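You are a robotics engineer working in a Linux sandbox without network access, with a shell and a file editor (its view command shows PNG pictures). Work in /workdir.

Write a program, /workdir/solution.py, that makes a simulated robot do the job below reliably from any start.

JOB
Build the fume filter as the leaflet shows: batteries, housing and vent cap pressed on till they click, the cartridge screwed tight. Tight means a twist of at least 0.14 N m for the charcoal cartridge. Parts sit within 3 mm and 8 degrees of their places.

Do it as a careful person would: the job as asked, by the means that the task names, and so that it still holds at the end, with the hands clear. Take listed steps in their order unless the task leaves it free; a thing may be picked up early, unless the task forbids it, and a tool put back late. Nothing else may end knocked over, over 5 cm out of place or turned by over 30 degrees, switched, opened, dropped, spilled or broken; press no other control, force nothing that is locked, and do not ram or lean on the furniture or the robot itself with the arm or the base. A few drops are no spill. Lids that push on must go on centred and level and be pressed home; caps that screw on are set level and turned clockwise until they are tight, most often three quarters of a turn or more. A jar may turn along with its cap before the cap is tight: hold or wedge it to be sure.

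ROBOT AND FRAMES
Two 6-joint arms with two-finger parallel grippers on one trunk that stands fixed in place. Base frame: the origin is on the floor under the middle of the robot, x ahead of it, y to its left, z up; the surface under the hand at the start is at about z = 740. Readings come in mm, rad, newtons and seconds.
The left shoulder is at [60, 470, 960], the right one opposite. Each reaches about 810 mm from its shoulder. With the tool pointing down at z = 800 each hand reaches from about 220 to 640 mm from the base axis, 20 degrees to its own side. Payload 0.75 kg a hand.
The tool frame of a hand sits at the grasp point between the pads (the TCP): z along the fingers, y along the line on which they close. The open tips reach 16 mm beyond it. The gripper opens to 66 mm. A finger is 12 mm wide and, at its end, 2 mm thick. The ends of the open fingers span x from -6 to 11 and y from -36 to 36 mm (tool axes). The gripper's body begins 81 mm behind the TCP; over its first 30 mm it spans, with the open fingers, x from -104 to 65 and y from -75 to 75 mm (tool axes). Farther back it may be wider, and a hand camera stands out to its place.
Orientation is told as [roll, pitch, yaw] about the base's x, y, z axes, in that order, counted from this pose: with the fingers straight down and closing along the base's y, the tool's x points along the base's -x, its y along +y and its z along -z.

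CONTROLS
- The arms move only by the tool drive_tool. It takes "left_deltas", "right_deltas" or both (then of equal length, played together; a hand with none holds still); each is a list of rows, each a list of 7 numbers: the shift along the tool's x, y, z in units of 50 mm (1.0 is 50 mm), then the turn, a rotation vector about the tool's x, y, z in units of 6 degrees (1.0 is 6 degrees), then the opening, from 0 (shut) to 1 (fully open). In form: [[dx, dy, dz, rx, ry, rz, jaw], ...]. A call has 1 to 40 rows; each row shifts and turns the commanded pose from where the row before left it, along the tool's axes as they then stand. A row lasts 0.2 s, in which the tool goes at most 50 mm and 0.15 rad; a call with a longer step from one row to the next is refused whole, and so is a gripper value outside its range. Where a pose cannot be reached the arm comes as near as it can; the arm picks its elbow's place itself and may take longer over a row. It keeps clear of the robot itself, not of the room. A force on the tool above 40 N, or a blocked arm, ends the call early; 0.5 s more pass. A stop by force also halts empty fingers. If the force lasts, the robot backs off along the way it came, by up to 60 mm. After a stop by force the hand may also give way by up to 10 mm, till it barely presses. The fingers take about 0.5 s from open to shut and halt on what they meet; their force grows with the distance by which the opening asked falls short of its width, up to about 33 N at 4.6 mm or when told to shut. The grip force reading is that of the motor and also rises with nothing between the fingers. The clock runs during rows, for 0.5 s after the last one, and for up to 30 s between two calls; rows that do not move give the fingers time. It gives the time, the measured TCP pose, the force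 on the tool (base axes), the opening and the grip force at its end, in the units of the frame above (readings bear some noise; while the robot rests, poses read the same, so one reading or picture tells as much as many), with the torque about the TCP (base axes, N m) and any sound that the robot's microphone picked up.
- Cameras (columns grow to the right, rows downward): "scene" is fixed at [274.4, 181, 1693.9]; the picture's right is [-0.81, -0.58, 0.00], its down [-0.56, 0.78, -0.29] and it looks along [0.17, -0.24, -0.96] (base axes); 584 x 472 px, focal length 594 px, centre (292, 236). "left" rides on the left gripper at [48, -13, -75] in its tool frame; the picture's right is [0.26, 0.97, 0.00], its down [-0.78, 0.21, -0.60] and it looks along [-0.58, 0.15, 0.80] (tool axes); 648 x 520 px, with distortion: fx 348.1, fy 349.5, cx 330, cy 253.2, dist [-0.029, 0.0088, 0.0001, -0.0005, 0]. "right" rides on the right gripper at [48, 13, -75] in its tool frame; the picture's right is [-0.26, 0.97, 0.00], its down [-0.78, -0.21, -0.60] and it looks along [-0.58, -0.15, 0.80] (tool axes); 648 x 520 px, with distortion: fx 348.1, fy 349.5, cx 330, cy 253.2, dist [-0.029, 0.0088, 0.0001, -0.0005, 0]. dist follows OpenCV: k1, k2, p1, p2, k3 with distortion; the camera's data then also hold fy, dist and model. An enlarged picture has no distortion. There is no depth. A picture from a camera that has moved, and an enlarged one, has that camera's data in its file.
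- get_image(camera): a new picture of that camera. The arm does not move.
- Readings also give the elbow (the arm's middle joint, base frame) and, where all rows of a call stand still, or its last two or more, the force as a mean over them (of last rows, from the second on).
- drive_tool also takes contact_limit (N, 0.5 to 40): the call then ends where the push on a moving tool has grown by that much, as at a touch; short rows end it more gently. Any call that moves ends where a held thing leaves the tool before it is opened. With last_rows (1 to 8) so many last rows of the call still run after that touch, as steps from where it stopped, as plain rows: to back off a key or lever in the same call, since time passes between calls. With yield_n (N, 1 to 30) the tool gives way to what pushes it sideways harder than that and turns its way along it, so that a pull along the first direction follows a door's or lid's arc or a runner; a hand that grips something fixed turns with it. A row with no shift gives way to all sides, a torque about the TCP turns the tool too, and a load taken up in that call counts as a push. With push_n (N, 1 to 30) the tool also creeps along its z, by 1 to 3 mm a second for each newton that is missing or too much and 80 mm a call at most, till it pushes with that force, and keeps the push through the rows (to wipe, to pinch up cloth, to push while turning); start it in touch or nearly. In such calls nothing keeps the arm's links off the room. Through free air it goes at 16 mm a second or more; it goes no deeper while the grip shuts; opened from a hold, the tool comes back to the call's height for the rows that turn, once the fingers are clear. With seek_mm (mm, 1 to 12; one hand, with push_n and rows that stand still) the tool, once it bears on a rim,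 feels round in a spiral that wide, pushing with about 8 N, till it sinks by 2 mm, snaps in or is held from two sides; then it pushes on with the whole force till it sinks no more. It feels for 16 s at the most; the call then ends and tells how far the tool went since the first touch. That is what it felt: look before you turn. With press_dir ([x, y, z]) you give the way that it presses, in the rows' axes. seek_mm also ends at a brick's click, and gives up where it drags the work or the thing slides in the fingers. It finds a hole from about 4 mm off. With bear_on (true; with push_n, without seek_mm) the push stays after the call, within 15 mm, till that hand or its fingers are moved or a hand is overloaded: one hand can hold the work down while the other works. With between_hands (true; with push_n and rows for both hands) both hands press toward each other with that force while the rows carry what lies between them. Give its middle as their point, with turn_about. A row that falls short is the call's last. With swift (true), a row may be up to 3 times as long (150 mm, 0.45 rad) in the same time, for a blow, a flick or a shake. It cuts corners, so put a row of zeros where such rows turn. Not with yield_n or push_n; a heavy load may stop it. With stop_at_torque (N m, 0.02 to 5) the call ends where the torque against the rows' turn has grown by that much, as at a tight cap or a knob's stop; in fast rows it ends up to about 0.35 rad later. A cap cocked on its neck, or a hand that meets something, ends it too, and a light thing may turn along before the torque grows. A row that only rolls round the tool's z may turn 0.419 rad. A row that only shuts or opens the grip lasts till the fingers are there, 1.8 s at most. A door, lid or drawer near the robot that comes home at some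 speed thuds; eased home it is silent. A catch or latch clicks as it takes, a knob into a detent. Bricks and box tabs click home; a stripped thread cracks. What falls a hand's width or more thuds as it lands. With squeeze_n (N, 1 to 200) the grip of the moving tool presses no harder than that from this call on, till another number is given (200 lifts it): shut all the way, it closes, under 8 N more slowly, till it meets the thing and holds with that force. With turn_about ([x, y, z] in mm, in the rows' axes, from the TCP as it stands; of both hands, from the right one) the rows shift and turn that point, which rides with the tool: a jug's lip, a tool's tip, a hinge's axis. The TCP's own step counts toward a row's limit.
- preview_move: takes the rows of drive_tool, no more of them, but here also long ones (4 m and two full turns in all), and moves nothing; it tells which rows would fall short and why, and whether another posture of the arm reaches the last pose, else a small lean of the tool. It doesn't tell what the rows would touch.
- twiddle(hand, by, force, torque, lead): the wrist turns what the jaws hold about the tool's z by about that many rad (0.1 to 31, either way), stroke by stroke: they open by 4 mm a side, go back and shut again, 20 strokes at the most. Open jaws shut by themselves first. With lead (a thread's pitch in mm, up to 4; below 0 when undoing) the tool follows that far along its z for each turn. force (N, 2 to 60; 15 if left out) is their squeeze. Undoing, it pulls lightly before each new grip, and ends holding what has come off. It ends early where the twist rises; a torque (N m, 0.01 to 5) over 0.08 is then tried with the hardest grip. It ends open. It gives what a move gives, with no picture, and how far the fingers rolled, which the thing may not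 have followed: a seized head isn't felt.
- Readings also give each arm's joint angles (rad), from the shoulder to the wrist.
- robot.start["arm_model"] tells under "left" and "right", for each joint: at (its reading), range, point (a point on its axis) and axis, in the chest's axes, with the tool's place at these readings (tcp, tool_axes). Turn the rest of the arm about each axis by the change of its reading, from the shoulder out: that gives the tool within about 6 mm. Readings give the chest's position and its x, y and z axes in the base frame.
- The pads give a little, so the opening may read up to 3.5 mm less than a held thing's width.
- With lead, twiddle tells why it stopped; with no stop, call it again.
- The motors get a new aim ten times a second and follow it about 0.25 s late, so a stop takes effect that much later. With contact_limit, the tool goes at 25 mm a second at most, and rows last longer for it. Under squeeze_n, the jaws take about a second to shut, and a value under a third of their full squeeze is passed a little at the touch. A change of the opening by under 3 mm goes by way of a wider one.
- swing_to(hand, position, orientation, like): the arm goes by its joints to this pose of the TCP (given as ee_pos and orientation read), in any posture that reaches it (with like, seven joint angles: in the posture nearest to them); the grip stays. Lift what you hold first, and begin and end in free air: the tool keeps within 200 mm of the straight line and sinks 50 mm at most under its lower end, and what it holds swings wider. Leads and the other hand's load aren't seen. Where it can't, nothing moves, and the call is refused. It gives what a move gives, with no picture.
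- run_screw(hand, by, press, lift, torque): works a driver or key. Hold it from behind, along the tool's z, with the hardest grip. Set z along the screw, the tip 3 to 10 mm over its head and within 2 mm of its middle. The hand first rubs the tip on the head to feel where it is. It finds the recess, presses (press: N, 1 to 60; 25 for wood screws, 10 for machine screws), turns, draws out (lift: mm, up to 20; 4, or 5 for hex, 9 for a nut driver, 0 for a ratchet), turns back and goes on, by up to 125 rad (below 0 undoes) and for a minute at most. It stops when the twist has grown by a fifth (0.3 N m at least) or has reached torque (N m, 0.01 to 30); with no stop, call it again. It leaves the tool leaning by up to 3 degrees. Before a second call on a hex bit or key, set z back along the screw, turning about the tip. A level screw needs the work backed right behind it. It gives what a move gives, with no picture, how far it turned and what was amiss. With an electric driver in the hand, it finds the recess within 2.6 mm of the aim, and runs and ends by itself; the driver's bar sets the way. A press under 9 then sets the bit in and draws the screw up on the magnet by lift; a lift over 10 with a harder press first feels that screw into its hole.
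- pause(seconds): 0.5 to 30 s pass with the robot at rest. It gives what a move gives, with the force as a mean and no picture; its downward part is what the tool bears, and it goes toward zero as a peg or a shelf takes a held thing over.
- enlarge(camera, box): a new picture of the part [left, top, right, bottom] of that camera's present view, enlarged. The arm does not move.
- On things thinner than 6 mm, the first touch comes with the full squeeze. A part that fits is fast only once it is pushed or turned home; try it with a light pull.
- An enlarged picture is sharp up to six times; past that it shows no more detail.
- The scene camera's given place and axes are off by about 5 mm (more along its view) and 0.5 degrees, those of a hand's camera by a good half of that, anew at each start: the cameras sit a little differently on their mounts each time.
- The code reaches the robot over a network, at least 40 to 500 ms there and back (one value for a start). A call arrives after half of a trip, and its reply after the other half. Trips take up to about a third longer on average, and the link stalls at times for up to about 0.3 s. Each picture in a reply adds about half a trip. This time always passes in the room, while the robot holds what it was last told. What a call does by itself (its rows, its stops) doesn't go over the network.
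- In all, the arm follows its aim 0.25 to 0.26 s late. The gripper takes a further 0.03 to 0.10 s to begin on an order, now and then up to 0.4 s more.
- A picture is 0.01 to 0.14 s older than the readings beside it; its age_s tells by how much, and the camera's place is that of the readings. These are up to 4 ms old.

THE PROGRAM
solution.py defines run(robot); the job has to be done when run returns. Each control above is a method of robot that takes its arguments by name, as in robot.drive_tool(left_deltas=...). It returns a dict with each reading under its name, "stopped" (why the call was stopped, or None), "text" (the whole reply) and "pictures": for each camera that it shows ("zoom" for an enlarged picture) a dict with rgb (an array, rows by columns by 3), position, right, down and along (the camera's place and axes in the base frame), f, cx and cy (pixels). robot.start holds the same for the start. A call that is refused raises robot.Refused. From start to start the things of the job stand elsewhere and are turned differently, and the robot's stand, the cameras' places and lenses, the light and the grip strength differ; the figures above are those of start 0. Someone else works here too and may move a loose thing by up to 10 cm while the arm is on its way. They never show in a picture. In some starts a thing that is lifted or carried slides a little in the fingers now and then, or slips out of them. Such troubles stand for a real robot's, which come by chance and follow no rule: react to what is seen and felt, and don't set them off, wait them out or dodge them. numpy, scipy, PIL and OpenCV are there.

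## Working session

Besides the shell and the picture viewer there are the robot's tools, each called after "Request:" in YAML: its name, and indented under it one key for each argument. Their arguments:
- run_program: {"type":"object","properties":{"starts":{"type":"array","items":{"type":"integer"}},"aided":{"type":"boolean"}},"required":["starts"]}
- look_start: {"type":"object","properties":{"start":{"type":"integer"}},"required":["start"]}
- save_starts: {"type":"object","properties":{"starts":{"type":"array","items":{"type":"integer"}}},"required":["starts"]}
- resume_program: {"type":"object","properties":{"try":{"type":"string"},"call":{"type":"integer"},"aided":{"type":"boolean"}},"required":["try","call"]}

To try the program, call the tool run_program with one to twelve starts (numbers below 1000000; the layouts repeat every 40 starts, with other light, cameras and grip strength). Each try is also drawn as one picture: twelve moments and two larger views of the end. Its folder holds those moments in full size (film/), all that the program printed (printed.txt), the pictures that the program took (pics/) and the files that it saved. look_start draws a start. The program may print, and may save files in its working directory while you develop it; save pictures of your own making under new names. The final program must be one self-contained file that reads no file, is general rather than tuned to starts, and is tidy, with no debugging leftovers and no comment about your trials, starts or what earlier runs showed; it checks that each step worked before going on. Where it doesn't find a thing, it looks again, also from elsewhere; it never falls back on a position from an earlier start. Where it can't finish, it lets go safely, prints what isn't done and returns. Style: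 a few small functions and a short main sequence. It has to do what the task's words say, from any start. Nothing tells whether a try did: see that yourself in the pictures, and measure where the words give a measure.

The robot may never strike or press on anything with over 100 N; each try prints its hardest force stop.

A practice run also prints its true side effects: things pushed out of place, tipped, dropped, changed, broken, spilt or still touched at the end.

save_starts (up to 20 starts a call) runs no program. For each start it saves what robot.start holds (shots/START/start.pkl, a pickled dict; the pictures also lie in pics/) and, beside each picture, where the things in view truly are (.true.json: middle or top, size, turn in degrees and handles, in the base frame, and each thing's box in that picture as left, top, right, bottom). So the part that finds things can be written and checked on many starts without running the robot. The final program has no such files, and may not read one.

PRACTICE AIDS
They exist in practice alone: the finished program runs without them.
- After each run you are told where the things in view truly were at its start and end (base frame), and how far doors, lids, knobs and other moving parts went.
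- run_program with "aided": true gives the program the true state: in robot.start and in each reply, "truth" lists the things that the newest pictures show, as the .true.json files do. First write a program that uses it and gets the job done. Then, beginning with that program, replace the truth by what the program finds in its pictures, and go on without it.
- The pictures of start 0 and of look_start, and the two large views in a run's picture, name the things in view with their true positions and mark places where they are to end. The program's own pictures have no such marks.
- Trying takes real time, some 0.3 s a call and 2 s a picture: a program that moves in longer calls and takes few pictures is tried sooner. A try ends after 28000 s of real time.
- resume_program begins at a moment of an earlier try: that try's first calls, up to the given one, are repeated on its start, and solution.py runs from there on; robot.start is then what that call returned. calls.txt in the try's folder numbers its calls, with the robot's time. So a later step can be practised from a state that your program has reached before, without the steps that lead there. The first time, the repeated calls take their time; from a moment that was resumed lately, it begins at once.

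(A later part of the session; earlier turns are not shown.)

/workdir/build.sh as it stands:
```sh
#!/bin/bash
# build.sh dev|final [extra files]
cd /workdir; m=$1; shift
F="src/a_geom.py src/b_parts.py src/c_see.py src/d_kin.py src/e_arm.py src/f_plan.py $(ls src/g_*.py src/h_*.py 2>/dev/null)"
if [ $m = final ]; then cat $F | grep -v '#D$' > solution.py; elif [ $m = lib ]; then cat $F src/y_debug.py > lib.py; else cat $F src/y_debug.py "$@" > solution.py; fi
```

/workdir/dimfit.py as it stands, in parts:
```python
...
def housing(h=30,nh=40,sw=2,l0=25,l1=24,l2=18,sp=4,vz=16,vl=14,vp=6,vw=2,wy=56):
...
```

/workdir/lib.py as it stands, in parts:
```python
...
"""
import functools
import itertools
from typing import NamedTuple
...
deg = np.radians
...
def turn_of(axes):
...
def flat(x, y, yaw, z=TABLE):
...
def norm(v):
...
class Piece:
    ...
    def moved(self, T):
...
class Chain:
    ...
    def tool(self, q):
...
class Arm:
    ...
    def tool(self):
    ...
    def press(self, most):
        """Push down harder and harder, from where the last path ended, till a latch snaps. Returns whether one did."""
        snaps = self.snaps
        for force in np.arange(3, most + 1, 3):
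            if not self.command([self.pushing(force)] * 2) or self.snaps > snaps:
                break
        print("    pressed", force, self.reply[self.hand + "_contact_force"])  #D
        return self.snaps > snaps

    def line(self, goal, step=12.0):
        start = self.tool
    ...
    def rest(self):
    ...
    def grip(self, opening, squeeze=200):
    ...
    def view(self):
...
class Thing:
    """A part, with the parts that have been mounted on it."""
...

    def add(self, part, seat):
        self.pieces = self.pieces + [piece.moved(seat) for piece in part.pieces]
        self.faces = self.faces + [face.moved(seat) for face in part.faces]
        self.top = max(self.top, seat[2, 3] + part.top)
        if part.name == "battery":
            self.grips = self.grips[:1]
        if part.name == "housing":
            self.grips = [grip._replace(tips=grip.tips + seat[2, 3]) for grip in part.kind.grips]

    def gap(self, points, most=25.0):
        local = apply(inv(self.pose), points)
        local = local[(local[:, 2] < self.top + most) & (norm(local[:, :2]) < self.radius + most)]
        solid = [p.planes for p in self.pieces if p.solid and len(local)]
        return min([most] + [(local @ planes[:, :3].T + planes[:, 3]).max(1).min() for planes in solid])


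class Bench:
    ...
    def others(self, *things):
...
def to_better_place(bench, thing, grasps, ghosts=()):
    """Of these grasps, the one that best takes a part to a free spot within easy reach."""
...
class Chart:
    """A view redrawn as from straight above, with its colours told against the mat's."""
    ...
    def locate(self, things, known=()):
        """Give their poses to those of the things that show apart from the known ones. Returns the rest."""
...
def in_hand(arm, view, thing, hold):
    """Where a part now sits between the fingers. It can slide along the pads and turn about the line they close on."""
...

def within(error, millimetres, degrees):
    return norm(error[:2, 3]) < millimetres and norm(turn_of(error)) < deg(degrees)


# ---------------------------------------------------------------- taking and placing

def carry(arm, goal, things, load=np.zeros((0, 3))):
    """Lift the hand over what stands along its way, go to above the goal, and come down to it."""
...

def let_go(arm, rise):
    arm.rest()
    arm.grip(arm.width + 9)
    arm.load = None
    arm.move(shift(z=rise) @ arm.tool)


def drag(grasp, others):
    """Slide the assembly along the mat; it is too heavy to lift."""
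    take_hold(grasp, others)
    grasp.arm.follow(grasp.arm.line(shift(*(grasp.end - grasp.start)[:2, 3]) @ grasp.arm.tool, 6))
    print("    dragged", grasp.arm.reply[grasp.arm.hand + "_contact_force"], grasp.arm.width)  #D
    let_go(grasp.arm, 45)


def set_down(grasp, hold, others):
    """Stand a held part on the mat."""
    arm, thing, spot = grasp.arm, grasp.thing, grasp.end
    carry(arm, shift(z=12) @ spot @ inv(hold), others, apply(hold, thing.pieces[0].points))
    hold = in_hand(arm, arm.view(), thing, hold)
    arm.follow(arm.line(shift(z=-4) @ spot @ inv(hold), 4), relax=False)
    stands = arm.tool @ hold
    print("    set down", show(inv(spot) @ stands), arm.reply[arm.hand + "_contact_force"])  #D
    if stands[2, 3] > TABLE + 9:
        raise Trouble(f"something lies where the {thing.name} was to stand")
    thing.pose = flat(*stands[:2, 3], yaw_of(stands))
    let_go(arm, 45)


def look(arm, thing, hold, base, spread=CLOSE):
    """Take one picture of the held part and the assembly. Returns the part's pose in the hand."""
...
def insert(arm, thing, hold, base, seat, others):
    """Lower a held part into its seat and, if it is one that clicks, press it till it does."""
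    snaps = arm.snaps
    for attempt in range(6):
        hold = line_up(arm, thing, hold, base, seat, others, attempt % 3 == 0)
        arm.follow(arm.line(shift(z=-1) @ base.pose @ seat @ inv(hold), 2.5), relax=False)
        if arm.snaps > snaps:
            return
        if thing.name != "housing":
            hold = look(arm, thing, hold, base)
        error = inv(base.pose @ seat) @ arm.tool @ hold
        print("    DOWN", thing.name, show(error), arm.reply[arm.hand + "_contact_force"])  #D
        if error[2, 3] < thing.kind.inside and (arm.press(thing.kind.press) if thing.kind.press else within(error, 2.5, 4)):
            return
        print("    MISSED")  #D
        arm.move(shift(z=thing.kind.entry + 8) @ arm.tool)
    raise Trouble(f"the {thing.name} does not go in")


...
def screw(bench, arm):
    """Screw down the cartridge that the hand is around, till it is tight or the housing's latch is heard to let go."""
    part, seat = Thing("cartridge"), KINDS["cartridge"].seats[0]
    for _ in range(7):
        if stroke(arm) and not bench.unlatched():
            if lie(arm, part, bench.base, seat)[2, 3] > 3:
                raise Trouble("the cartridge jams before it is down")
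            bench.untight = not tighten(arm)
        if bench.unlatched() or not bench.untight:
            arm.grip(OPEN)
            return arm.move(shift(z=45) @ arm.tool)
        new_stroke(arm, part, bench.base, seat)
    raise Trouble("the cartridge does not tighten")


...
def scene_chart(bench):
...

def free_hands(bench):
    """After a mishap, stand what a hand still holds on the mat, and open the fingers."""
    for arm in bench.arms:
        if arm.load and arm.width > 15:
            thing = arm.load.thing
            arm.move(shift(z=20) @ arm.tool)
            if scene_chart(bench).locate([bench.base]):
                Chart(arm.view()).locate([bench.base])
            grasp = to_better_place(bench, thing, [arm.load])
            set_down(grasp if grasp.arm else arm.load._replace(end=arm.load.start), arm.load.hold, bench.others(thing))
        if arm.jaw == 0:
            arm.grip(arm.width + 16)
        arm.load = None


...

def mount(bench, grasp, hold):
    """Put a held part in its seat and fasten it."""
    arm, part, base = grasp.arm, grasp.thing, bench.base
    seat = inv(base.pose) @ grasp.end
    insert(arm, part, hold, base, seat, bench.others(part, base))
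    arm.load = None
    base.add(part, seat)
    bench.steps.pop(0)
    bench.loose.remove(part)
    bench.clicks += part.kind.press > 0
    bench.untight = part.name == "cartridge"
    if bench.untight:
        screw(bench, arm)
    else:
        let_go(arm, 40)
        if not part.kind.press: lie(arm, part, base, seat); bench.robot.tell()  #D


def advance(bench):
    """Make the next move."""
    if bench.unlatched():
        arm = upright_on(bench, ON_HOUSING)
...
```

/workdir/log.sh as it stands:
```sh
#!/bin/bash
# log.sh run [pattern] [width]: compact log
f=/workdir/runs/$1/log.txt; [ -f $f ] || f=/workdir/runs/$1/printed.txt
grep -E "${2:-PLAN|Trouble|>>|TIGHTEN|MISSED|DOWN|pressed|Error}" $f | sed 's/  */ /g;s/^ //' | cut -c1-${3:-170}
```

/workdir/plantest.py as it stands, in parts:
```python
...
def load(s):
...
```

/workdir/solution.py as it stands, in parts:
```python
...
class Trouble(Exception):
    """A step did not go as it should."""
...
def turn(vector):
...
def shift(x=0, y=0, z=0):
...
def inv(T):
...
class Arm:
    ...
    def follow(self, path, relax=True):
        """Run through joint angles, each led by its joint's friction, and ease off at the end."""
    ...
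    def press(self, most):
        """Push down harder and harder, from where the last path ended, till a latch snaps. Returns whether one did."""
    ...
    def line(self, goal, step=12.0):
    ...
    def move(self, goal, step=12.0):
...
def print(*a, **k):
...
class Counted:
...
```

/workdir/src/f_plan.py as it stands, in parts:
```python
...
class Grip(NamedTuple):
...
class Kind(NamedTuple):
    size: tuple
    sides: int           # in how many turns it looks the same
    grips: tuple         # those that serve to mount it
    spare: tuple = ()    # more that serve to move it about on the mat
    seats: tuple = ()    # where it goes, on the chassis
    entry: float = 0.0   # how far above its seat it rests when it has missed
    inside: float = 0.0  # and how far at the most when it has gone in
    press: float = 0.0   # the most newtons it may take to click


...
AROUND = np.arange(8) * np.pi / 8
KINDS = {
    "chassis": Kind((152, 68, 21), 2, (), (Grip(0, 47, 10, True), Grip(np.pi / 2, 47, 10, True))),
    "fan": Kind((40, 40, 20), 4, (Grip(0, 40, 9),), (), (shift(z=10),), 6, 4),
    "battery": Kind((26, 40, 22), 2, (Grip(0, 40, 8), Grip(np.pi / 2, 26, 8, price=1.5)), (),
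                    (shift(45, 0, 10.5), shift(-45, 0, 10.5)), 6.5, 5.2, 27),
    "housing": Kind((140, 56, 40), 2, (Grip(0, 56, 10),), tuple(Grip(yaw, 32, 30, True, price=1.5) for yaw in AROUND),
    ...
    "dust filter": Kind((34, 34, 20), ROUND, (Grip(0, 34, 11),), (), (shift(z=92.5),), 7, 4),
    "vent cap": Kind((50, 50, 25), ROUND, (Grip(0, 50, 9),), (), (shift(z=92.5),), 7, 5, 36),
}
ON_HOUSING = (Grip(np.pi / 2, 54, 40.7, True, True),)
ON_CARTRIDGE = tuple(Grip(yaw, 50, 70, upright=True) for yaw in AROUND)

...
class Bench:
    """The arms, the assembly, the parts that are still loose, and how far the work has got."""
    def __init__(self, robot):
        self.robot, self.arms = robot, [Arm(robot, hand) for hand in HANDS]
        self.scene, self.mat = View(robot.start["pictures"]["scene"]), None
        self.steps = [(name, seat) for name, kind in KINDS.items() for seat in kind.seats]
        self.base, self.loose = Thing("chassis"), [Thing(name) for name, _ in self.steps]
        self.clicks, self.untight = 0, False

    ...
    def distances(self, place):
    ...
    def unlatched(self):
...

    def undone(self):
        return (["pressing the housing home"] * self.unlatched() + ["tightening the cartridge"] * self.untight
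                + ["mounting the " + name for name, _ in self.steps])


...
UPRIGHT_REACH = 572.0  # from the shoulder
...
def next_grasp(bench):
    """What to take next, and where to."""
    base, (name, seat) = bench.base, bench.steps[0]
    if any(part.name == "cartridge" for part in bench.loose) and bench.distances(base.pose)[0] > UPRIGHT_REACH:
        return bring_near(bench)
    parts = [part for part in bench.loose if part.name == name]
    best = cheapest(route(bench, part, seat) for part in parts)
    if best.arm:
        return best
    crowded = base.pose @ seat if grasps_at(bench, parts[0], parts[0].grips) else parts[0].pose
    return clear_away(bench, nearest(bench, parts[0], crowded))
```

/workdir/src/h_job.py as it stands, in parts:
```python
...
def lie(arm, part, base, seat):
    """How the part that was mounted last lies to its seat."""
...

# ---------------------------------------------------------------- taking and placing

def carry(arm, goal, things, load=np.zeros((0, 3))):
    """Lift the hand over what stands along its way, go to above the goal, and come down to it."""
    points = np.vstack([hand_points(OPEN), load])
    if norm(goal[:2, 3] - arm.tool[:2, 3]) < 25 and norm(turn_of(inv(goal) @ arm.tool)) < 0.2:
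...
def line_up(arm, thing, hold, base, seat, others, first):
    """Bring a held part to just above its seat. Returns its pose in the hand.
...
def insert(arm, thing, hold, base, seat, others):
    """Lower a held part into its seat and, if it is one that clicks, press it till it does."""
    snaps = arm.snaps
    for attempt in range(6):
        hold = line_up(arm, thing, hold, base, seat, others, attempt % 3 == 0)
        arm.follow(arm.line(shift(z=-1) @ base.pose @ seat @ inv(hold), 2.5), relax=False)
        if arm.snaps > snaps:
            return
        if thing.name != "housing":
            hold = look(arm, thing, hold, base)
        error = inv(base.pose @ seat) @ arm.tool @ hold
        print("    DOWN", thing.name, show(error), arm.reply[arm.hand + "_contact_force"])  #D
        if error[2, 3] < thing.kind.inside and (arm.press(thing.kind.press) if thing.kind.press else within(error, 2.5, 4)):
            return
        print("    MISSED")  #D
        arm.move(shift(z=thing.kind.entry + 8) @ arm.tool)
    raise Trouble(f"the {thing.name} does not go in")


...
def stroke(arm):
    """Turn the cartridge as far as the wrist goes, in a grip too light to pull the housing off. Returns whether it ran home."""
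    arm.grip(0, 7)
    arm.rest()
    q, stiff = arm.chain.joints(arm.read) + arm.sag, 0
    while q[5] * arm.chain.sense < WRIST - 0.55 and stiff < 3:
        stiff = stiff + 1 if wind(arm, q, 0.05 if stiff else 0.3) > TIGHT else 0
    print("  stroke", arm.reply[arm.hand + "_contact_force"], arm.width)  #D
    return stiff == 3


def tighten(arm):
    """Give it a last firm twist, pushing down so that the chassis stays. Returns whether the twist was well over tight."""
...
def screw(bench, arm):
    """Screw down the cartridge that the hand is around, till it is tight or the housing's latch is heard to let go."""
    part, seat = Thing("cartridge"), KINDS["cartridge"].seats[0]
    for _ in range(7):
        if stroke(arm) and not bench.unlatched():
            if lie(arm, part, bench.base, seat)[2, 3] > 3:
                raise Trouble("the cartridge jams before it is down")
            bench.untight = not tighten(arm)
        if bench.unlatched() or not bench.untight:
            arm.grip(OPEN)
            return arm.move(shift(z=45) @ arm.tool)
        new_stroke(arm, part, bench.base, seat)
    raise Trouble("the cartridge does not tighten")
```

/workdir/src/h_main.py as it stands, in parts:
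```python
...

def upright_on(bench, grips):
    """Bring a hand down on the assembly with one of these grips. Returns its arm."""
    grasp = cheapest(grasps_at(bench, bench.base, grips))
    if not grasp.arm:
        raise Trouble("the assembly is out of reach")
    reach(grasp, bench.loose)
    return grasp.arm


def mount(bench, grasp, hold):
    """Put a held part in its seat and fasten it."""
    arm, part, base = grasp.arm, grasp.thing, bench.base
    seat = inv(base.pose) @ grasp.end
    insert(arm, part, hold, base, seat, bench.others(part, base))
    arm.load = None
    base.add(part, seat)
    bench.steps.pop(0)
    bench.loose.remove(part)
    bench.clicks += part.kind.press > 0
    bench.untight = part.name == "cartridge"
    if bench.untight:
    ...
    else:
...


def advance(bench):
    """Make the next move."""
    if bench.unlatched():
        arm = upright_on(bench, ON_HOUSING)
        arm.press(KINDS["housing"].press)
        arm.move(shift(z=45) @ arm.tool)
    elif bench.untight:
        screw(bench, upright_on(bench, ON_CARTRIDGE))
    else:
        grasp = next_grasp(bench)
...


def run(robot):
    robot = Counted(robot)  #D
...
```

```bash
cd /workdir && for r in 028_start2 028_start3 029_start0 029_start5 029_start10 029_start13; do echo == $r; ./log.sh $r "PLAN|Trouble|>>|TIGHTEN|MISSED|DOWN|pressed" 150; done
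```

```text
== 028_start2
PLAN fan 4.3L0/40(1.9,1.2)[343,182>290,0] False 3
PLAN fan 1.0R8/40(1.3,1.3) True 23
DOWN fan [0.7 0.0 2.5 | -0.0 -0.1 -0.0] [-1.3, -1.0, 6.2]
MISSED
DOWN fan [1.2 0.4 3.1 | 0.1 -0.2 -0.0] [-2.4, -2.3, 7.9]
MISSED
DOWN fan [0.7 0.1 2.7 | 0.2 -0.1 0.2] [-5.7, -4.0, 7.2]
MISSED
DOWN fan [1.8 -0.7 3.7 | 0.1 -0.5 0.0] [-4.8, -4.2, 7.5]
MISSED
DOWN fan [0.3 0.4 2.2 | 0.1 -0.1 0.3] [-6.9, -5.8, 8.1]
MISSED
Trouble: the fan does not go in
PLAN fan 1.0R8/40(1.4,1.3) True 103
DOWN fan [-0.5 0.3 0.3 | 0.0 0.2 0.1] [-3.8, -2.9, 5.6]
PLAN battery 1.2R8/40(2.1,1.0) True 139
DOWN battery [1.1 -0.0 4.1 | -0.0 -0.2 -0.1] [-10.5, -10.7, 5.1]
>> 286.2 right ['heard: snap']
pressed 12 [-0.7, -0.7, 10.7]
PLAN battery 2.0R16/40(1.0,1.3) True 174
DOWN battery [0.8 -0.0 2.4 | -0.1 -0.2 0.2] [-16.3, -11.7, 9.5]
>> 341.5 right ['heard: snap']
pressed 6 [0.3, -1.1, 13.1]
PLAN housing 7.2L24/32(1.0,1.4)[555,73>415,0] False 202
PLAN housing 2.6R16/56(1.1,1.2) True 228
DOWN housing [0.5 -1.1 8.7 | -0.4 -0.2 0.3] [-9.1, -7.6, 13.3]
MISSED
DOWN housing [0.4 -0.2 1.2 | -0.1 -0.1 0.1] [-4.0, -4.0, 2.3]
>> 476.5 right ['heard: snap']
pressed 30 [7.4, 5.9, 19.2]
PLAN cartridge 0.6R0/50(1.6,1.1) True 275
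DOWN cartridge [0.9 -0.2 4.7 | 0.3 1.9 -0.5] [3.4, 2.5, 10.5]
0.32 0.31 0.27 0.59 0.61 TIGHTEN ['0.59', '0.61'] [3.4, 2.2, 13.0] 49.2
PLAN dust filter 0.9R16/34(1.1,1.4) True 368
DOWN dust filter [0.8 0.1 0.6 | 0.2 -0.3 0.0] [1.9, 2.5, 3.9]
PLAN vent cap 0.7R16/50(1.3,1.4) True 395
DOWN vent cap [0.7 0.0 0.2 | 0.0 0.4 -0.0] [0.8, 0.7, 4.7]
>> 760.4 right ['heard: snap']
pressed 3 [4.1, 3.2, 12.6]
== 028_start3
PLAN chassis 6.2L24/47(1.0,1.2)[493,37>388,-37] False 3
#1Trouble: the chassis is not where it was
PLAN chassis 3.1R16/47(1.1,1.4)[435,-30>375,-45] False 9
PLAN fan 1.0R8/40(1.7,1.3) True 26
DOWN fan [0.4 -0.4 0.4 | -0.1 -0.1 -0.1] [-3.7, -4.7, 4.1]
PLAN battery 0.4R8/40(1.7,1.5) True 51
DOWN battery [0.6 -0.3 3.1 | -0.0 -0.2 0.0] [-3.7, -6.6, 7.6]
>> 142.9 right ['heard: snap']
pressed 6 [-0.5, -1.3, 9.0]
PLAN battery 1.1R16/40(1.7,1.2) True 79
DOWN battery [0.6 -0.2 4.2 | 0.0 -0.4 -0.1] [-8.2, -11.4, 6.7]
>> 195.7 right ['heard: snap']
pressed 9 [-2.0, -2.1, 10.7]
PLAN housing 2.2R24/56(1.0,1.5) True 109
DOWN housing [1.2 -0.6 2.0 | -0.2 -0.4 0.7] [-2.0, -5.2, 4.8]
>> 245.1 right ['heard: snap']
pressed 3 [-1.1, -3.7, 7.1]
PLAN cartridge 1.2R0/50(1.0,1.1) True 134
DOWN cartridge [1.0 0.4 3.5 | 0.1 -0.4 -0.1] [-2.3, -2.1, 8.9]
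0.44 0.50 TIGHTEN ['0.44', '0.50'] [-0.9, -3.0, 11.6] 48.6
PLAN dust filter 1.3L24/34(1.5,1.2) True 249
#96Trouble: the chassis is not where it was
PLAN dust filter 0.8R8/34(1.1,1.3) True 278
DOWN dust filter [0.2 -0.4 -0.6 | -0.0 0.1 -0.1] [1.3, 1.5, 3.0]
PLAN vent cap 1.3R16/50(1.0,1.5) True 302
DOWN vent cap [0.5 -0.5 0.2 | -0.0 0.1 -0.1] [1.4, 1.8, 6.2]
>> 607.9 right ['heard: snap']
pressed 3 [1.9, 4.8, 7.4]
== 029_start0
PLAN fan 0.6L8/40(1.5,1.3) True 3
DOWN fan [-1.8 0.1 2.2 | 0.3 2.2 0.2] [-0.4, 0.6, 4.0]
PLAN battery 3.8R8/40(1.8,1.2)[356,-168>290,25] False 28
PLAN battery 0.5L8/40(1.5,1.4) True 50
DOWN battery [-0.4 0.2 3.2 | -0.0 0.1 -0.2] [-6.0, 9.3, 10.0]
>> 152.0 left ['heard: snap']
pressed 6 [-4.5, 5.6, 10.9]
PLAN battery 5.1R8/26(1.6,1.4)[434,-167>290,0] False 86
PLAN battery 1.1L16/40(1.5,1.2) True 111
DOWN battery [0.7 0.3 3.3 | -0.1 -0.2 0.2] [-10.1, 10.1, 6.0]
>> 265.5 left ['heard: snap']
pressed 9 [-1.0, 0.6, 12.1]
PLAN housing 3.3L24/56(0.9,1.5) True 152
DOWN housing [2.8 -3.4 10.4 | -0.8 -1.0 -0.3] [-8.0, 10.4, 14.9]
MISSED
DOWN housing [1.2 0.1 3.5 | -0.1 -0.2 -0.0] [-4.0, 4.4, 7.5]
>> 344.3 left ['heard: snap']
pressed 9 [-4.0, 3.1, 13.7]
PLAN cartridge 4.1R8/50(1.3,1.4)[459,-99>290,0] False 192
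PLAN cartridge 0.8L0/50(1.2,1.1) True 212
DOWN cartridge [0.2 -0.1 5.3 | 0.0 0.4 -0.5] [1.0, -0.8, 15.9]
Trouble: the cartridge jams before it is down
0.29 0.42 0.40 TIGHTEN ['0.40', '0.42'] [-3.3, 3.5, 5.6] 49.0
PLAN dust filter 0.1L8/34(1.8,1.3) True 338
DOWN dust filter [0.4 0.3 0.7 | 0.1 -0.2 -0.3] [2.4, -2.5, 2.8]
PLAN vent cap 3.1R40/50(1.6,1.2) True 372
DOWN vent cap [0.3 0.1 1.5 | 0.1 -0.3 0.4] [2.2, 1.8, 2.4]
>> 751.9 right ['heard: snap']
pressed 9 [6.3, 10.9, 10.4]
== 029_start5
PLAN fan 1.0L8/40(1.6,1.1) True 3
DOWN fan [0.6 0.8 2.9 | 0.2 -0.2 -0.1] [-3.6, 5.5, 8.0]
PLAN battery 3.9R32/40(1.8,0.9) True 33
DOWN battery [0.4 -0.2 3.4 | -0.5 -0.2 -0.0] [-12.0, -19.0, 8.9]
>> 131.1 right ['heard: snap']
pressed 6 [0.9, 2.3, 9.2]
PLAN battery 2.0R16/40(1.1,1.1) True 68
DOWN battery [0.2 0.2 1.8 | 0.0 -0.1 0.6] [0.7, 4.5, 8.5]
>> 192.8 right ['heard: snap']
pressed 3 [1.1, 2.8, 9.3]
PLAN housing 1.2L8/56(1.5,1.1) True 99
DOWN housing [0.7 -0.6 0.3 | 0.1 -0.1 0.2] [-7.0, 10.7, 3.5]
>> 265.0 left ['heard: snap']
pressed 3 [-7.2, 11.5, 5.5]
PLAN cartridge 5.7L16/50(1.0,2.0)[322,-77>365,175] False 132
PLAN cartridge 1.5L0/50(1.8,1.0) True 157
DOWN cartridge [-0.1 -0.0 5.5 | -0.2 -0.5 1.0] [4.4, -5.4, 13.2]
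0.51 0.46 TIGHTEN ['0.46', '0.51'] [-5.2, 6.7, 6.8] 49.2
PLAN dust filter 0.5L16/34(1.5,1.3) True 266
DOWN dust filter [0.7 0.3 -0.5 | 0.2 -0.1 0.1] [0.6, -0.2, 3.0]
PLAN vent cap 5.8R32/50(1.0,1.4) True 302
DOWN vent cap [0.3 -0.2 1.2 | -0.1 -0.0 -0.1] [1.9, 2.2, 2.9]
>> 684.2 right ['heard: snap']
pressed 9 [6.5, 8.3, 9.1]
== 029_start10
PLAN fan 6.0R16/40(1.1,1.9)[386,14>340,-125] False 3
PLAN chassis 6.8L32/47(0.9,1.7)[514,12>409,72] False 24
PLAN fan 2.0L24/40(1.0,1.6) True 42
DOWN fan [0.4 -0.1 -0.0 | -0.2 0.3 0.1] [-1.9, 2.0, 3.6]
PLAN battery 5.4R8/40(1.0,1.0)[482,-97>415,-25] False 70
PLAN battery 1.1L16/40(1.1,1.6) True 94
DOWN battery [0.8 0.3 3.0 | -0.2 -0.3 -0.6] [-2.3, 1.2, 8.5]
>> 266.5 left ['heard: snap']
pressed 9 [2.2, -2.9, 11.6]
PLAN battery 6.3R24/26(1.2,1.4)[627,-232>415,-25] False 136
PLAN battery 1.5L16/40(1.1,1.3) True 160
>> 351.1 left ['stopped in row 7 (left hand): the held thing left the tool; the commanded pose is now the measured one']
Trouble: the left arm fell short: stopped in row 7 (left hand): the held thing left the tool; the commanded pose is now the measured one
PLAN battery 1.9L16/40(1.0,1.3) True 174
DOWN battery [0.6 0.3 4.1 | -0.1 -0.4 -0.0] [-1.5, 0.4, 5.3]
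>> 408.1 left ['heard: snap']
pressed 12 [6.3, -7.1, 8.5]
PLAN housing 1.9L16/56(0.9,1.4) True 206
>> 448.4 left ['stopped in row 6 (left hand): the held thing left the tool; the commanded pose is now the measured one']
Trouble: the left arm fell short: stopped in row 6 (left hand): the held thing left the tool; the commanded pose is now the measured one
PLAN housing 1.5L16/56(1.0,1.4) True 224
DOWN housing [0.6 1.1 0.4 | 0.3 0.1 0.1] [-4.4, 7.7, 4.1]
>> 504.8 left ['heard: snap']
pressed 3 [-5.9, 8.7, 5.8]
PLAN cartridge 1.5L0/50(0.9,1.2) True 253
DOWN cartridge [0.1 -0.1 5.6 | 0.0 0.3 -0.9] [0.3, 0.8, 9.4]
0.48 0.46 TIGHTEN ['0.46', '0.48'] [1.7, -1.4, 13.6] 49.2
PLAN dust filter 0.3L8/34(1.5,1.4) True 364
DOWN dust filter [0.1 0.1 2.0 | -0.1 -0.3 0.1] [3.1, -1.6, 3.5]
PLAN vent cap 2.6R32/50(1.3,1.1) True 400
DOWN vent cap [0.5 -0.2 0.2 | 0.2 -0.1 -0.3] [3.0, 2.3, 5.9]
>> 862.0 right ['heard: snap']
pressed 6 [2.5, 3.1, 10.3]
== 029_start13
PLAN fan 0.9L16/40(1.4,1.5) True 3
DOWN fan [0.2 -0.3 2.3 | 0.1 0.1 -0.1] [-4.4, 7.4, 8.2]
PLAN battery 1.8R8/40(1.0,1.2) True 36
DOWN battery [0.3 -0.1 2.4 | 0.1 -0.3 -0.1] [0.3, 1.0, 9.7]
>> 93.7 right ['heard: snap']
pressed 6 [2.1, 3.0, 11.5]
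PLAN battery 2.3R24/40(1.3,1.2) True 63
DOWN battery [1.0 -0.3 3.1 | 0.2 -0.6 0.3] [-0.8, -3.7, 8.6]
>> 140.9 right ['heard: snap']
pressed 3 [0.5, 1.5, 8.4]
PLAN housing 6.4R40/32(1.1,1.1)[569,-14>440,100] False 89
PLAN housing 0.8L16/56(1.4,1.4) True 112
DOWN housing [3.4 -0.6 9.0 | -0.0 -0.7 -0.3] [-3.9, 4.3, 14.2]
MISSED
DOWN housing [2.7 1.3 8.0 | 0.3 -0.7 -0.3] [-3.3, 6.1, 14.6]
MISSED
DOWN housing [3.4 0.9 8.9 | 0.1 -0.9 0.0] [-2.7, 5.4, 11.7]
MISSED
DOWN housing [2.2 2.2 1.7 | 0.2 -0.4 -0.0] [-0.5, 1.7, 2.1]
>> 281.5 left ['heard: snap']
pressed 6 [-1.1, 5.2, 5.6]
PLAN cartridge 1.0R0/50(1.4,1.1) True 166
DOWN cartridge [0.1 -0.0 5.1 | -0.1 0.2 0.4] [2.1, 4.1, 13.3]
0.23 0.31 0.27 0.29 0.32 0.36 0.51 TIGHTEN ['0.36', '0.51'] [-2.7, -4.2, 11.5] 48.7
>> 478.1 right ["right hand out of reach, approached as far as the arm can: row 1 (row 1: the arm can't take that pose from this posture; short by 0.0
PLAN dust filter 0.3L8/34(2.0,1.2) True 277
#87Trouble: the dust filter is not where it was
PLAN dust filter 0.3L8/34(2.2,1.2) True 283
DOWN dust filter [0.4 0.3 0.7 | 0.0 -0.4 -0.2] [3.7, -4.9, 3.0]
PLAN vent cap 0.2R8/50(2.0,1.2) True 312
DOWN vent cap [0.2 -0.4 0.1 | -0.0 -0.2 0.1] [0.1, 1.4, 6.8]
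>> 601.7 right ['heard: snap']
pressed 9 [3.0, 5.0, 13.6]
```

```bash
cd /workdir && grep -l "left the tool" runs/*/log.txt runs/*/printed.txt 2>/dev/null; ./log.sh 029_start10 "." 200 | grep -n -B12 -A6 "left the tool; the commanded pose is now the measured one'" | cut -c1-200; head -5 runs/029_start10/calls.txt
```

```text
runs/029_start10/log.txt
runs/009_start13/printed.txt
runs/011_start3/printed.txt
runs/029_start10/printed.txt
160-found dust filter 1.63 [465.7 155.6 740.0 | 0.0 0.0 1.1] 0
161-found battery 1.48 [418.7 -11.8 740.0 | 0.0 0.0 120.2] 13
162-found cartridge 1.46 [303.3 -40.6 740.0 | 0.0 0.0 0.9] 0
163-found housing 1.33 [589.1 208.4 740.0 | 0.0 0.0 40.9] 0
164-PLAN battery 1.5L16/40(1.1,1.3) True 160
165-#55 sight battery 0.97 moved [-10.0 11.2 0.0 | 0.0 0.0 0.0] slack [-0.0 -0.0 0.6 | 0.5 2.2 2.7]
166-#56 sight battery 1.00 moved [0.1 -0.6 0.0 | 0.0 0.0 0.0] slack [0.0 0.0 0.6 | 0.5 2.3 2.9]
167-reach battery 21 [-0.2 0.3 -1.8 | 0.0 0.3 0.1]
168-#57 sight battery 1.00 moved [0.3 0.2 0.0 | 0.0 0.0 0.0] slack [0.0 0.0 0.4 | 0.5 2.4 2.9]
169-reach battery 0 [-0.7 0.9 -1.7 | 0.1 0.2 0.2]
170-gripped 39.5 26.8
171-#58 held battery 1.00 change [0.2 0.1 -0.1 | 0.0 -0.1 -0.1] width 39.5
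172:>> 351.1 left ['stopped in row 7 (left hand): the held thing left the tool; the commanded pose is now the measured one']
173-Trouble: the left arm fell short: stopped in row 7 (left hand): the held thing left the tool; the commanded pose is now the measured one
174-TRUTH 174 chas 408,64,0 y-176; fan 408,63,11 y-86; dust 462,146,0 y-171; batt 415,-14,0 y-107; batt 363,60,11 y4; hous 583,200,0 y42; cart 302,-51,0 y81; vent 559,-101,0 y-62;
175-found chassis 1.30 [411.4 73.2 740.0 | -0.0 -0.0 -175.9] 0
176-found vent cap 1.65 [561.2 -92.2 740.0 | 0.0 0.0 4.7] 0
177-found dust filter 1.65 [465.7 155.6 740.0 | 0.0 0.0 1.0] 0
178-found cartridge 1.46 [303.2 -40.6 740.0 | 0.0 0.0 4.3] 0
--
209-PLAN housing 1.9L16/56(0.9,1.4) True 206
210-#71 sight housing 0.95 moved [-13.5 -5.9 0.0 | 0.0 0.0 0.0] slack [-0.0 0.0 -1.4 | -0.2 1.7 2.6]
211-#72 sight housing 0.95 moved [-0.2 0.3 0.0 | 0.0 0.0 0.0] slack [0.0 -0.0 -1.6 | -0.3 1.7 2.5]
212-reach housing 37 [-1.4 -2.4 1.6 | -0.1 0.1 -0.1]
213-#73 sight housing 0.96 moved [-0.0 -0.5 0.0 | 0.0 0.0 0.0] slack [0.0 0.0 -1.3 | -0.2 1.7 2.6]
214-reach housing 37 [-0.7 0.5 -2.4 | 0.1 -0.0 0.0]
215-#74 sight housing 0.85 moved [0.1 0.1 0.0 | 0.0 0.0 0.0] slack [0.0 -0.0 -1.5 | -0.3 1.6 2.7]
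216-reach housing 0 [0.4 -3.5 5.0 | -0.9 -0.1 -0.1]
217-#75 sight housing 0.84 moved [0.1 -0.3 0.0 | 0.0 0.0 0.0] slack [0.0 0.0 -2.2 | -0.2 1.6 2.6]
218-reach housing 0 [-0.2 1.5 -1.7 | 0.1 -0.0 -0.2]
219-gripped 55.6 26.5
220-#76 held housing 0.80 change [0.0 0.1 0.2 | -0.1 -0.1 0.1] width 55.6
221:>> 448.4 left ['stopped in row 6 (left hand): the held thing left the tool; the commanded pose is now the measured one']
222-Trouble: the left arm fell short: stopped in row 6 (left hand): the held thing left the tool; the commanded pose is now the measured one
223-TRUTH 224 chas 408,64,0 y-175; fan 408,63,11 y-86; dust 462,146,0 y-171; batt 453,67,11 y4; batt 363,60,11 y4; hous 579,204,0 y37; cart 302,-51,0 y81; vent 559,-101,0 y-62;
224-found chassis 1.33 [411.3 73.3 740.0 | 0.0 0.0 4.1] 0
225-found vent cap 1.66 [561.2 -92.2 740.0 | 0.0 0.0 4.7] 0
226-found dust filter 1.63 [465.7 155.6 740.0 | 0.0 0.0 0.9] 0
227-found cartridge 1.47 [303.3 -40.6 740.0 | 0.0 0.0 4.8] 0
1 4.8 s drive_tool
2 9.9 s drive_tool
3 10.2 s enlarge
4 17.4 s drive_tool
5 19.3 s drive_tool
```

```bash
cd /workdir && sed -n 164,176p runs/029_start10/calls.txt; echo; sed -n 218,226p runs/029_start10/calls.txt; grep -B3 -A3 "left the tool" runs/009_start13/printed.txt | cut -c1-260; echo; grep -B3 -A3 "left the tool" runs/011_start3/printed.txt | cut -c1-260; ls runs/029_start10 | grep -v '^[dez][0-9]'
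```

```text
164 339.7 s drive_tool
165 340.1 s get_image
166 342.4 s drive_tool
167 342.7 s get_image
168 345.8 s drive_tool
169 347.7 s drive_tool
170 348.1 s get_image
171 351.1 s drive_tool
172 352.7 s drive_tool
173 358.2 s drive_tool
174 358.5 s enlarge
175 365.6 s drive_tool
176 367.5 s drive_tool

218 444.6 s drive_tool
219 444.9 s get_image
220 448.4 s drive_tool
221 450.0 s drive_tool
222 451.7 s drive_tool
223 457.6 s drive_tool
224 458.0 s enlarge
225 465.2 s drive_tool
226 465.5 s get_image
    pick battery 22 [0.6 1.2 4.8 | -0.4 0.1 0.1]
  #17      sight battery 0.96 moved [-0.0 0.3 0.0 | 0.0 0.0 0.0] slack [-0.0 0.0 -0.9 | -0.6 1.4 -3.2]
    pick battery 0 [-0.6 1.2 0.8 | -0.2 -0.1 -0.0]
      >> 67.2 right ['stopped in row 5 (right hand): the held thing left the tool; the commanded pose is now the measured one']
Traceback (most recent call last):
--
    ~~~~~~~~~~~^^^^^^^^^^^^^^^^^^^^^^^
  File "solution.py", line 476, in travel
    raise Trouble(f"the {self.hand} arm fell short: {self.reply['stopped'] or 'out of reach'}")
<run_path>.Trouble: the right arm fell short: stopped in row 5 (right hand): the held thing left the tool; the commanded pose is now the measured one

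    pick chassis 4 [0.9 0.1 -1.1 | -0.2 -0.1 -0.0]
    gripped 46.5 33.1
  #4      held chassis 0.73 change [-0.2 0.0 0.3 | 0.7 0.6 0.1] width 46.5
      >> 31.3 left ['stopped in row 5 (left hand): the held thing left the tool; the commanded pose is now the measured one']
TROUBLE the left arm fell short: stopped in row 5 (left hand): the held thing left the tool; the commanded pose is now the measured one
TRUTH [('chassis', [476.0, 55.0, 750.0], -175.0, 0, [740.0, 761.0]), ('fan', [354.0, -121.0, 750.0], 140.0, 0, [740.0, 760.0]), ('dust filter', [506.0, 141.0, 750.0], 1.0, 0, [740.0, 760.0]), ('battery', [451.0, -248.0, 751.0], 90.0, 0, [740.0, 762.0]), ('batt
PLAN fan 3.4L32/40(0.9,1.3) True 22
  #5      sight fan 0.95 moved [-0.5 3.3 0.0 | 0.0 0.0 -0.0] slack [0.0 0.0 -1.0 | 1.0 -2.4 -3.6]
--
    except Trouble as e: recover(robot,arms,base,loose,e)
                         ~~~~~~~^^^^^^^^^^^^^^^^^^^^^^^^^
  File "solution.py", line 954, in recover
    if a.width>15 and 'left the tool' not in str(e): raise e
                                                     ^^^^^^^
  File "solution.py", line 966, in mount
    if direct: return arm,t,insert(arm,t,hold,base,s,others),s
calls.txt
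film
film.png
log.txt
pics
printed.txt
solution.py
```

```bash
cd /workdir && cp -r src src_029 && python - <<'E'
import re
def sub(path, a, b):
    s = open(path).read(); assert s.count(a) == 1, (path, a, s.count(a)); open(path, 'w').write(s.replace(a, b))
P, J, M = 'src/f_plan.py', 'src/h_job.py', 'src/h_main.py'
sub(P, "    press: float = 0.0   # the most newtons it may take to click\n", "    press: float = 0.0   # the most newtons with which it is pressed, still held, till it clicks\n")
sub(P, "(shift(z=92.5),), 7, 5, 36),", "(shift(z=92.5),), 7, 5),")
sub(P, "ON_HOUSING = (Grip(np.pi / 2, 54, 40.7, True, True),)\n", """CLICKING = ("battery", "housing", "vent cap")
ON_HOUSING = (Grip(np.pi / 2, 54, 40.7, True),)
ON_CAP = tuple(Grip(yaw, 12, 117.5, True) for yaw in AROUND)
""")
sub(P, """    def undone(self):
        return (["pressing the housing home"]""", """    def too_far_to_screw(self):
        needed = self.untight or any(part.name == "cartridge" for part in self.loose)
        return needed and self.distances(self.base.pose)[0] > UPRIGHT_REACH

    def undone(self):
        return (["pressing the parts home"]""")
sub(P, """    if any(part.name == "cartridge" for part in bench.loose) and bench.distances(base.pose)[0] > UPRIGHT_REACH:
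""", """    if bench.too_far_to_screw():
""")
sub(J, """# ---------------------------------------------------------------- taking and placing
""", """# ---------------------------------------------------------------- taking and placing

SEARCH = ((0, 0), (0, 0), (1.5, 1.5), (-1.5, -1.5), (1.5, -1.5), (-1.5, 1.5))  # where a seat is tried for, in turn

""")
sub(J, """    for attempt in range(6):
        hold = line_up(arm, thing, hold, base, seat, others, attempt % 3 == 0)
        arm.follow(arm.line(shift(z=-1) @ base.pose @ seat @ inv(hold), 2.5), relax=False)
""", """    for attempt, offset in enumerate(SEARCH):
        hold = line_up(arm, thing, hold, base, seat @ shift(*offset), others, attempt % 3 == 0)
        arm.follow(arm.line(base.pose @ seat @ shift(*offset, -1) @ inv(hold), 2.5), relax=False)
""")
sub(J, "WRIST - 0.55", "WRIST - 0.8")
sub(J, """    for _ in range(7):
        if stroke(arm) and not bench.unlatched():
            if lie(arm, part, bench.base, seat)[2, 3] > 3:
                raise Trouble("the cartridge jams before it is down")
            bench.untight = not tighten(arm)
""", """    for _ in range(7):
        if stroke(arm) and not bench.unlatched() and lie(arm, part, bench.base, seat)[2, 3] < 3:
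            bench.untight = not tighten(arm)
""")
sub(M, "def upright_on(", "def come_down(")
sub(M, "bench.clicks += part.kind.press > 0", "bench.clicks += part.name in CLICKING")
sub(M, """def advance(bench):
    \"\"\"Make the next move.\"\"\"
    if bench.unlatched():
        arm = upright_on(bench, ON_HOUSING)
        arm.press(KINDS["housing"].press)
        arm.move(shift(z=45) @ arm.tool)
    elif bench.untight:
        screw(bench, upright_on(bench, ON_CARTRIDGE))
""", """def press_home(bench):
    \"\"\"Press with the fingertips: on the vent cap, whose click in a firm grip would jolt the housing off, or on the housing.\"\"\"
    arm = come_down(bench, ON_HOUSING if bench.steps else ON_CAP)
    print("  TIPS", arm.reply[arm.hand + "_contact_force"], bench.unlatched())  #D
    if bench.unlatched():
        arm.press(KINDS["housing"].press)
    arm.move(shift(z=45) @ arm.tool)


def advance(bench):
    \"\"\"Make the next move.\"\"\"
    if bench.unlatched():
        press_home(bench)
    elif bench.untight and not bench.too_far_to_screw():
        screw(bench, come_down(bench, ON_CARTRIDGE))
""")
s = open(M).read()
s = s[:s.index("def run(robot):")] + '''def tries(bench, *steps):
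    """Take these steps in turn. Returns whether all went well."""
    try:
        for step in steps:
            step(bench)
    except (Trouble, bench.robot.Refused) as trouble:
        print("Trouble:", trouble)
        bench.troubles += 1
        return False
    return True


def run(robot):
    robot = Counted(robot)  #D
    bench = Bench(robot)
    for _ in range(40):
        ready = tries(bench, free_hands, survey)
        if not bench.undone() or bench.troubles > 12:
            break
        if ready:
            tries(bench, advance)
    tries(bench, free_hands, park)
    print("Not done: " + "; ".join(bench.undone()) if bench.undone() else "The fume filter is built.")
'''
open(M, 'w').write(s)
sub(P, "self.clicks, self.untight = 0, False", "self.clicks, self.untight, self.troubles = 0, False, 0")
E
grep -h "lie fan\|lie dust" runs/028*/log.txt runs/029*/log.txt | sed 's/  */ /g' | cut -c1-80; ./build.sh dev && python -m py_compile solution.py
```

```text
 #12 lie fan 0.75 [-0.0 0.2 0.6 | 0.2 -0.7 -0.1]
 #137 lie dust filter 1.00 [0.5 0.2 -1.6 | -0.2 1.1 -0.0]
 #15 lie fan 0.73 [-0.4 -0.1 1.0 | 0.2 -0.5 -0.0]
 #106 lie dust filter 1.00 [0.6 0.1 -1.4 | -0.1 1.2 -0.0]
 #22 lie fan 0.85 [-0.5 0.1 0.9 | 0.5 -0.1 0.6]
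 #138 lie dust filter 0.98 [0.1 0.4 -1.8 | -0.3 0.7 0.0]
 #18 lie fan 0.76 [-0.3 -0.3 0.3 | 0.5 -0.4 0.5]
 #105 lie dust filter 0.98 [-0.1 0.3 -1.7 | -0.3 0.6 0.0]
 #21 lie fan 0.87 [-0.5 0.0 0.7 | 0.3 -1.3 0.1]
 #124 lie dust filter 1.00 [0.3 0.3 -1.6 | -0.2 0.8 0.0]
 #14 lie fan 0.75 [-0.3 -0.2 1.0 | 0.4 -0.3 0.8]
 #119 lie dust filter 1.00 [0.3 0.1 -2.0 | -0.1 0.9 -0.0]grep: runs/028*/log.txt: No such file or directory
```

```bash
cd /workdir && python - <<'E'
def sub(path, a, b):
    s = open(path).read(); assert s.count(a) == 1, (path, a, s.count(a)); open(path, 'w').write(s.replace(a, b))
A, P, J, M = 'src/a_geom.py', 'src/f_plan.py', 'src/h_job.py', 'src/h_main.py'
sub(A, "import functools\n", "import contextlib\nimport copy\nimport functools\n")
s = open(P).read(); a = s.index("    def add(self, part, seat):"); b = s.index("    def gap(self")
open(P, 'w').write(s[:a] + '''    def plus(self, part, seat):
        built = copy.copy(self)
        built.pieces = self.pieces + [piece.moved(seat) for piece in part.pieces]
        built.faces = self.faces + [face.moved(seat) for face in part.faces]
        built.top = max(self.top, seat[2, 3] + part.top)
        if part.name == "battery":
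            built.grips = self.grips[:1]
        if part.name == "housing":
            built.grips = [grip._replace(tips=grip.tips + seat[2, 3]) for grip in part.kind.grips]
        return built

''' + s[b:])
sub(J, """def let_go(arm, rise):
    arm.rest()
    arm.grip(arm.width + 9)
    arm.load = None
    arm.move(shift(z=rise) @ arm.tool)
""", """def let_go(arm):
    arm.rest()
    arm.grip(arm.width + 9)


def withdraw(arm):
    arm.load = None
    arm.move(shift(z=45) @ arm.tool)
""")
sub(J, "    let_go(grasp.arm, 45)\n", "    let_go(grasp.arm)\n    withdraw(grasp.arm)\n")
sub(J, "    let_go(arm, 45)\n", "    let_go(arm)\n    withdraw(arm)\n")
sub(J, "            return arm.move(shift(z=45) @ arm.tool)\n", "            return withdraw(arm)\n")
sub(J, """    hold = in_hand(arm, arm.view(), thing, hold)
    arm.follow(arm.line(shift(z=-4)""", """    with contextlib.suppress(Trouble):
        hold = in_hand(arm, arm.view(), thing, hold)
    arm.follow(arm.line(shift(z=-4)""")
sub(J, """        if arm.snaps > snaps:
            return
        if thing.name != "housing":
            hold = look(arm, thing, hold, base)
""", """        if arm.snaps == snaps and thing.name != "housing":
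            hold = look(arm, thing, hold, base)
""")
sub(J, """        if error[2, 3] < thing.kind.inside and (arm.press(thing.kind.press) if thing.kind.press else within(error, 2.5, 4)):
            return
""", """        if arm.snaps == snaps and thing.kind.press and error[2, 3] < thing.kind.inside:
            arm.press(thing.kind.press)
        if arm.snaps > snaps or not thing.kind.press and seated(thing, error, 2.5, 4):
            return arm.snaps > snaps
""")
sub(J, '''    """Lower a held part into its seat and, if it is one that clicks, press it till it does."""''', '''    """Lower a held part into its seat and, if it is one to be pressed, press it till it clicks. Returns whether it clicked."""''')
sub(J, """def within(error, millimetres, degrees):
    return norm(error[:2, 3]) < millimetres and norm(turn_of(error)) < deg(degrees)
""", """def within(error, millimetres, degrees):
    return norm(error[:2, 3]) < millimetres and norm(turn_of(error)) < deg(degrees)


def seated(part, error, millimetres, degrees):
    return error[2, 3] < part.kind.inside and within(error, millimetres, degrees)
""")
sub('src/e_arm.py', '''till a latch snaps. Returns whether one did."""''', '''till a latch snaps."""''')
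sub('src/e_arm.py', '''  #D
        return self.snaps > snaps
''', '''  #D
''')
s = open(M).read(); a = s.index("def free_hands("); b = s.index("def come_down(")
s = s[:a] + '''def put_away(bench, load):
    """Stand the part that a hand holds on a free spot of the mat, away from where the hand has been."""
    arm, thing = load.arm, load.thing
    arm.move(shift(z=20) @ arm.tool)
    if bench.base in scene_chart(bench).locate(bench.others(thing)):
        Chart(arm.view()).locate([bench.base])
    grasp = to_better_place(bench, thing, [load], [Thing("cartridge", flat(*arm.tool[:2, 3], 0))])
    set_down(grasp if grasp.arm else load._replace(end=load.start), load.hold, bench.others(thing))


def free_hands(bench):
    """After a mishap, put away what a hand still has between its fingers, and open them."""
    for arm in bench.arms:
        if arm.load:
            arm.grip(0)
        if arm.load and arm.width > 15:
            put_away(bench, arm.load)
        if arm.jaw == 0:
            arm.grip(arm.width + 16)
        arm.load = None


''' + s[b:]
a = s.index("def mount("); b = s.index("def press_home(")
s = s[:a] + '''def mount(bench, grasp, hold):
    """Put a held part in its seat and fasten it."""
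    arm, part = grasp.arm, grasp.thing
    seat = inv(bench.base.pose) @ grasp.end
    clicked = insert(arm, part, hold, bench.base, seat, bench.others(part, bench.base))
    built, screwed = bench.base.plus(part, seat), part.name == "cartridge"
    if not screwed:
        let_go(arm)
        if not clicked and not seated(part, lie(arm, part, built, seat), 3, 8):
            raise Trouble(f"the {part.name} does not stay in its seat")
    arm.load, bench.base, bench.untight = None, built, screwed
    bench.steps.pop(0)
    bench.loose.remove(part)
    bench.clicks += part.name in CLICKING
    if screwed:
        screw(bench, arm)
    else:
        withdraw(arm)


''' + s[b:]
s = s.replace('''        arm.press(KINDS["housing"].press)
    arm.move(shift(z=45) @ arm.tool)
''', '''        arm.press(KINDS["housing"].press)
    withdraw(arm)
''')
open(M, 'w').write(s)
E
grep -n "\.add(" src/*.py *.py | grep -v "^lib.py\|^solution.py" | head; ./build.sh dev && python -m py_compile solution.py; cat > sum.sh <<'E'
#!/bin/bash
# sum.sh NNN: compact summary of a batch
for d in /workdir/runs/$1_start*; do r=$(basename $d); echo "== $r calls $(wc -l < $d/calls.txt) plans $(grep -c PLAN $d/log.txt)"
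./log.sh $r "${2:-Trouble|Not done|built|>>.*(pop|stopped|reach|thud|crack)|TIGHTEN|MISSED|TIPS|Error}" 130 | sed 's/.*TIGHTEN/TIGHTEN/'; done
E
chmod +x sum.sh
```

```text
src/e_arm.py:17:        shoulder = np.add(robot.start["arm_model"][hand]["point"][1], robot.start["chest position"])
exp5.py:50:            let_go(arm,40);base.add(t,s);tell(robot,arm.hand)
exp7.py:43:        for s in KINDS[n].seats: base.add(Thing(n,None),s)
exp7.py:45:    screw(arm,t,st['hold'],base,s);let_go(arm,45);base.add(t,s);tell(robot,arm.hand)
exp7.py:49:        loose.remove(t);let_go(arm,40);base.add(t,s);tell(robot,arm.hand)
head7.py:47:        for s in KINDS[n].seats: base.add(Thing(n,None),s)
lay2.py:7:    sh=[np.add(st['arm_model'][h]['point'][1],st['chest position']) for h in ('left','right')]
plantest.py:21:        if g.mounts: b.base.add(t,b.steps.pop(0)[1]);b.loose.remove(t)
vt.py:12:            b.base.add(t,b.steps.pop(0)[1]);b.loose.remove(t)
```

```bash
cd /workdir && sed -i 's/    if bench.base in scene_chart(bench).locate(bench.others(thing)):/    if scene_chart(bench).locate([bench.base]):/' src/h_main.py && sed -i 's/b.base.add(t,b.steps.pop(0)\[1\])/b.base=b.base.plus(t,b.steps.pop(0)[1])/' plantest.py vt.py && ./build.sh dev && python -m py_compile solution.py
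```

```text
(no output)
```

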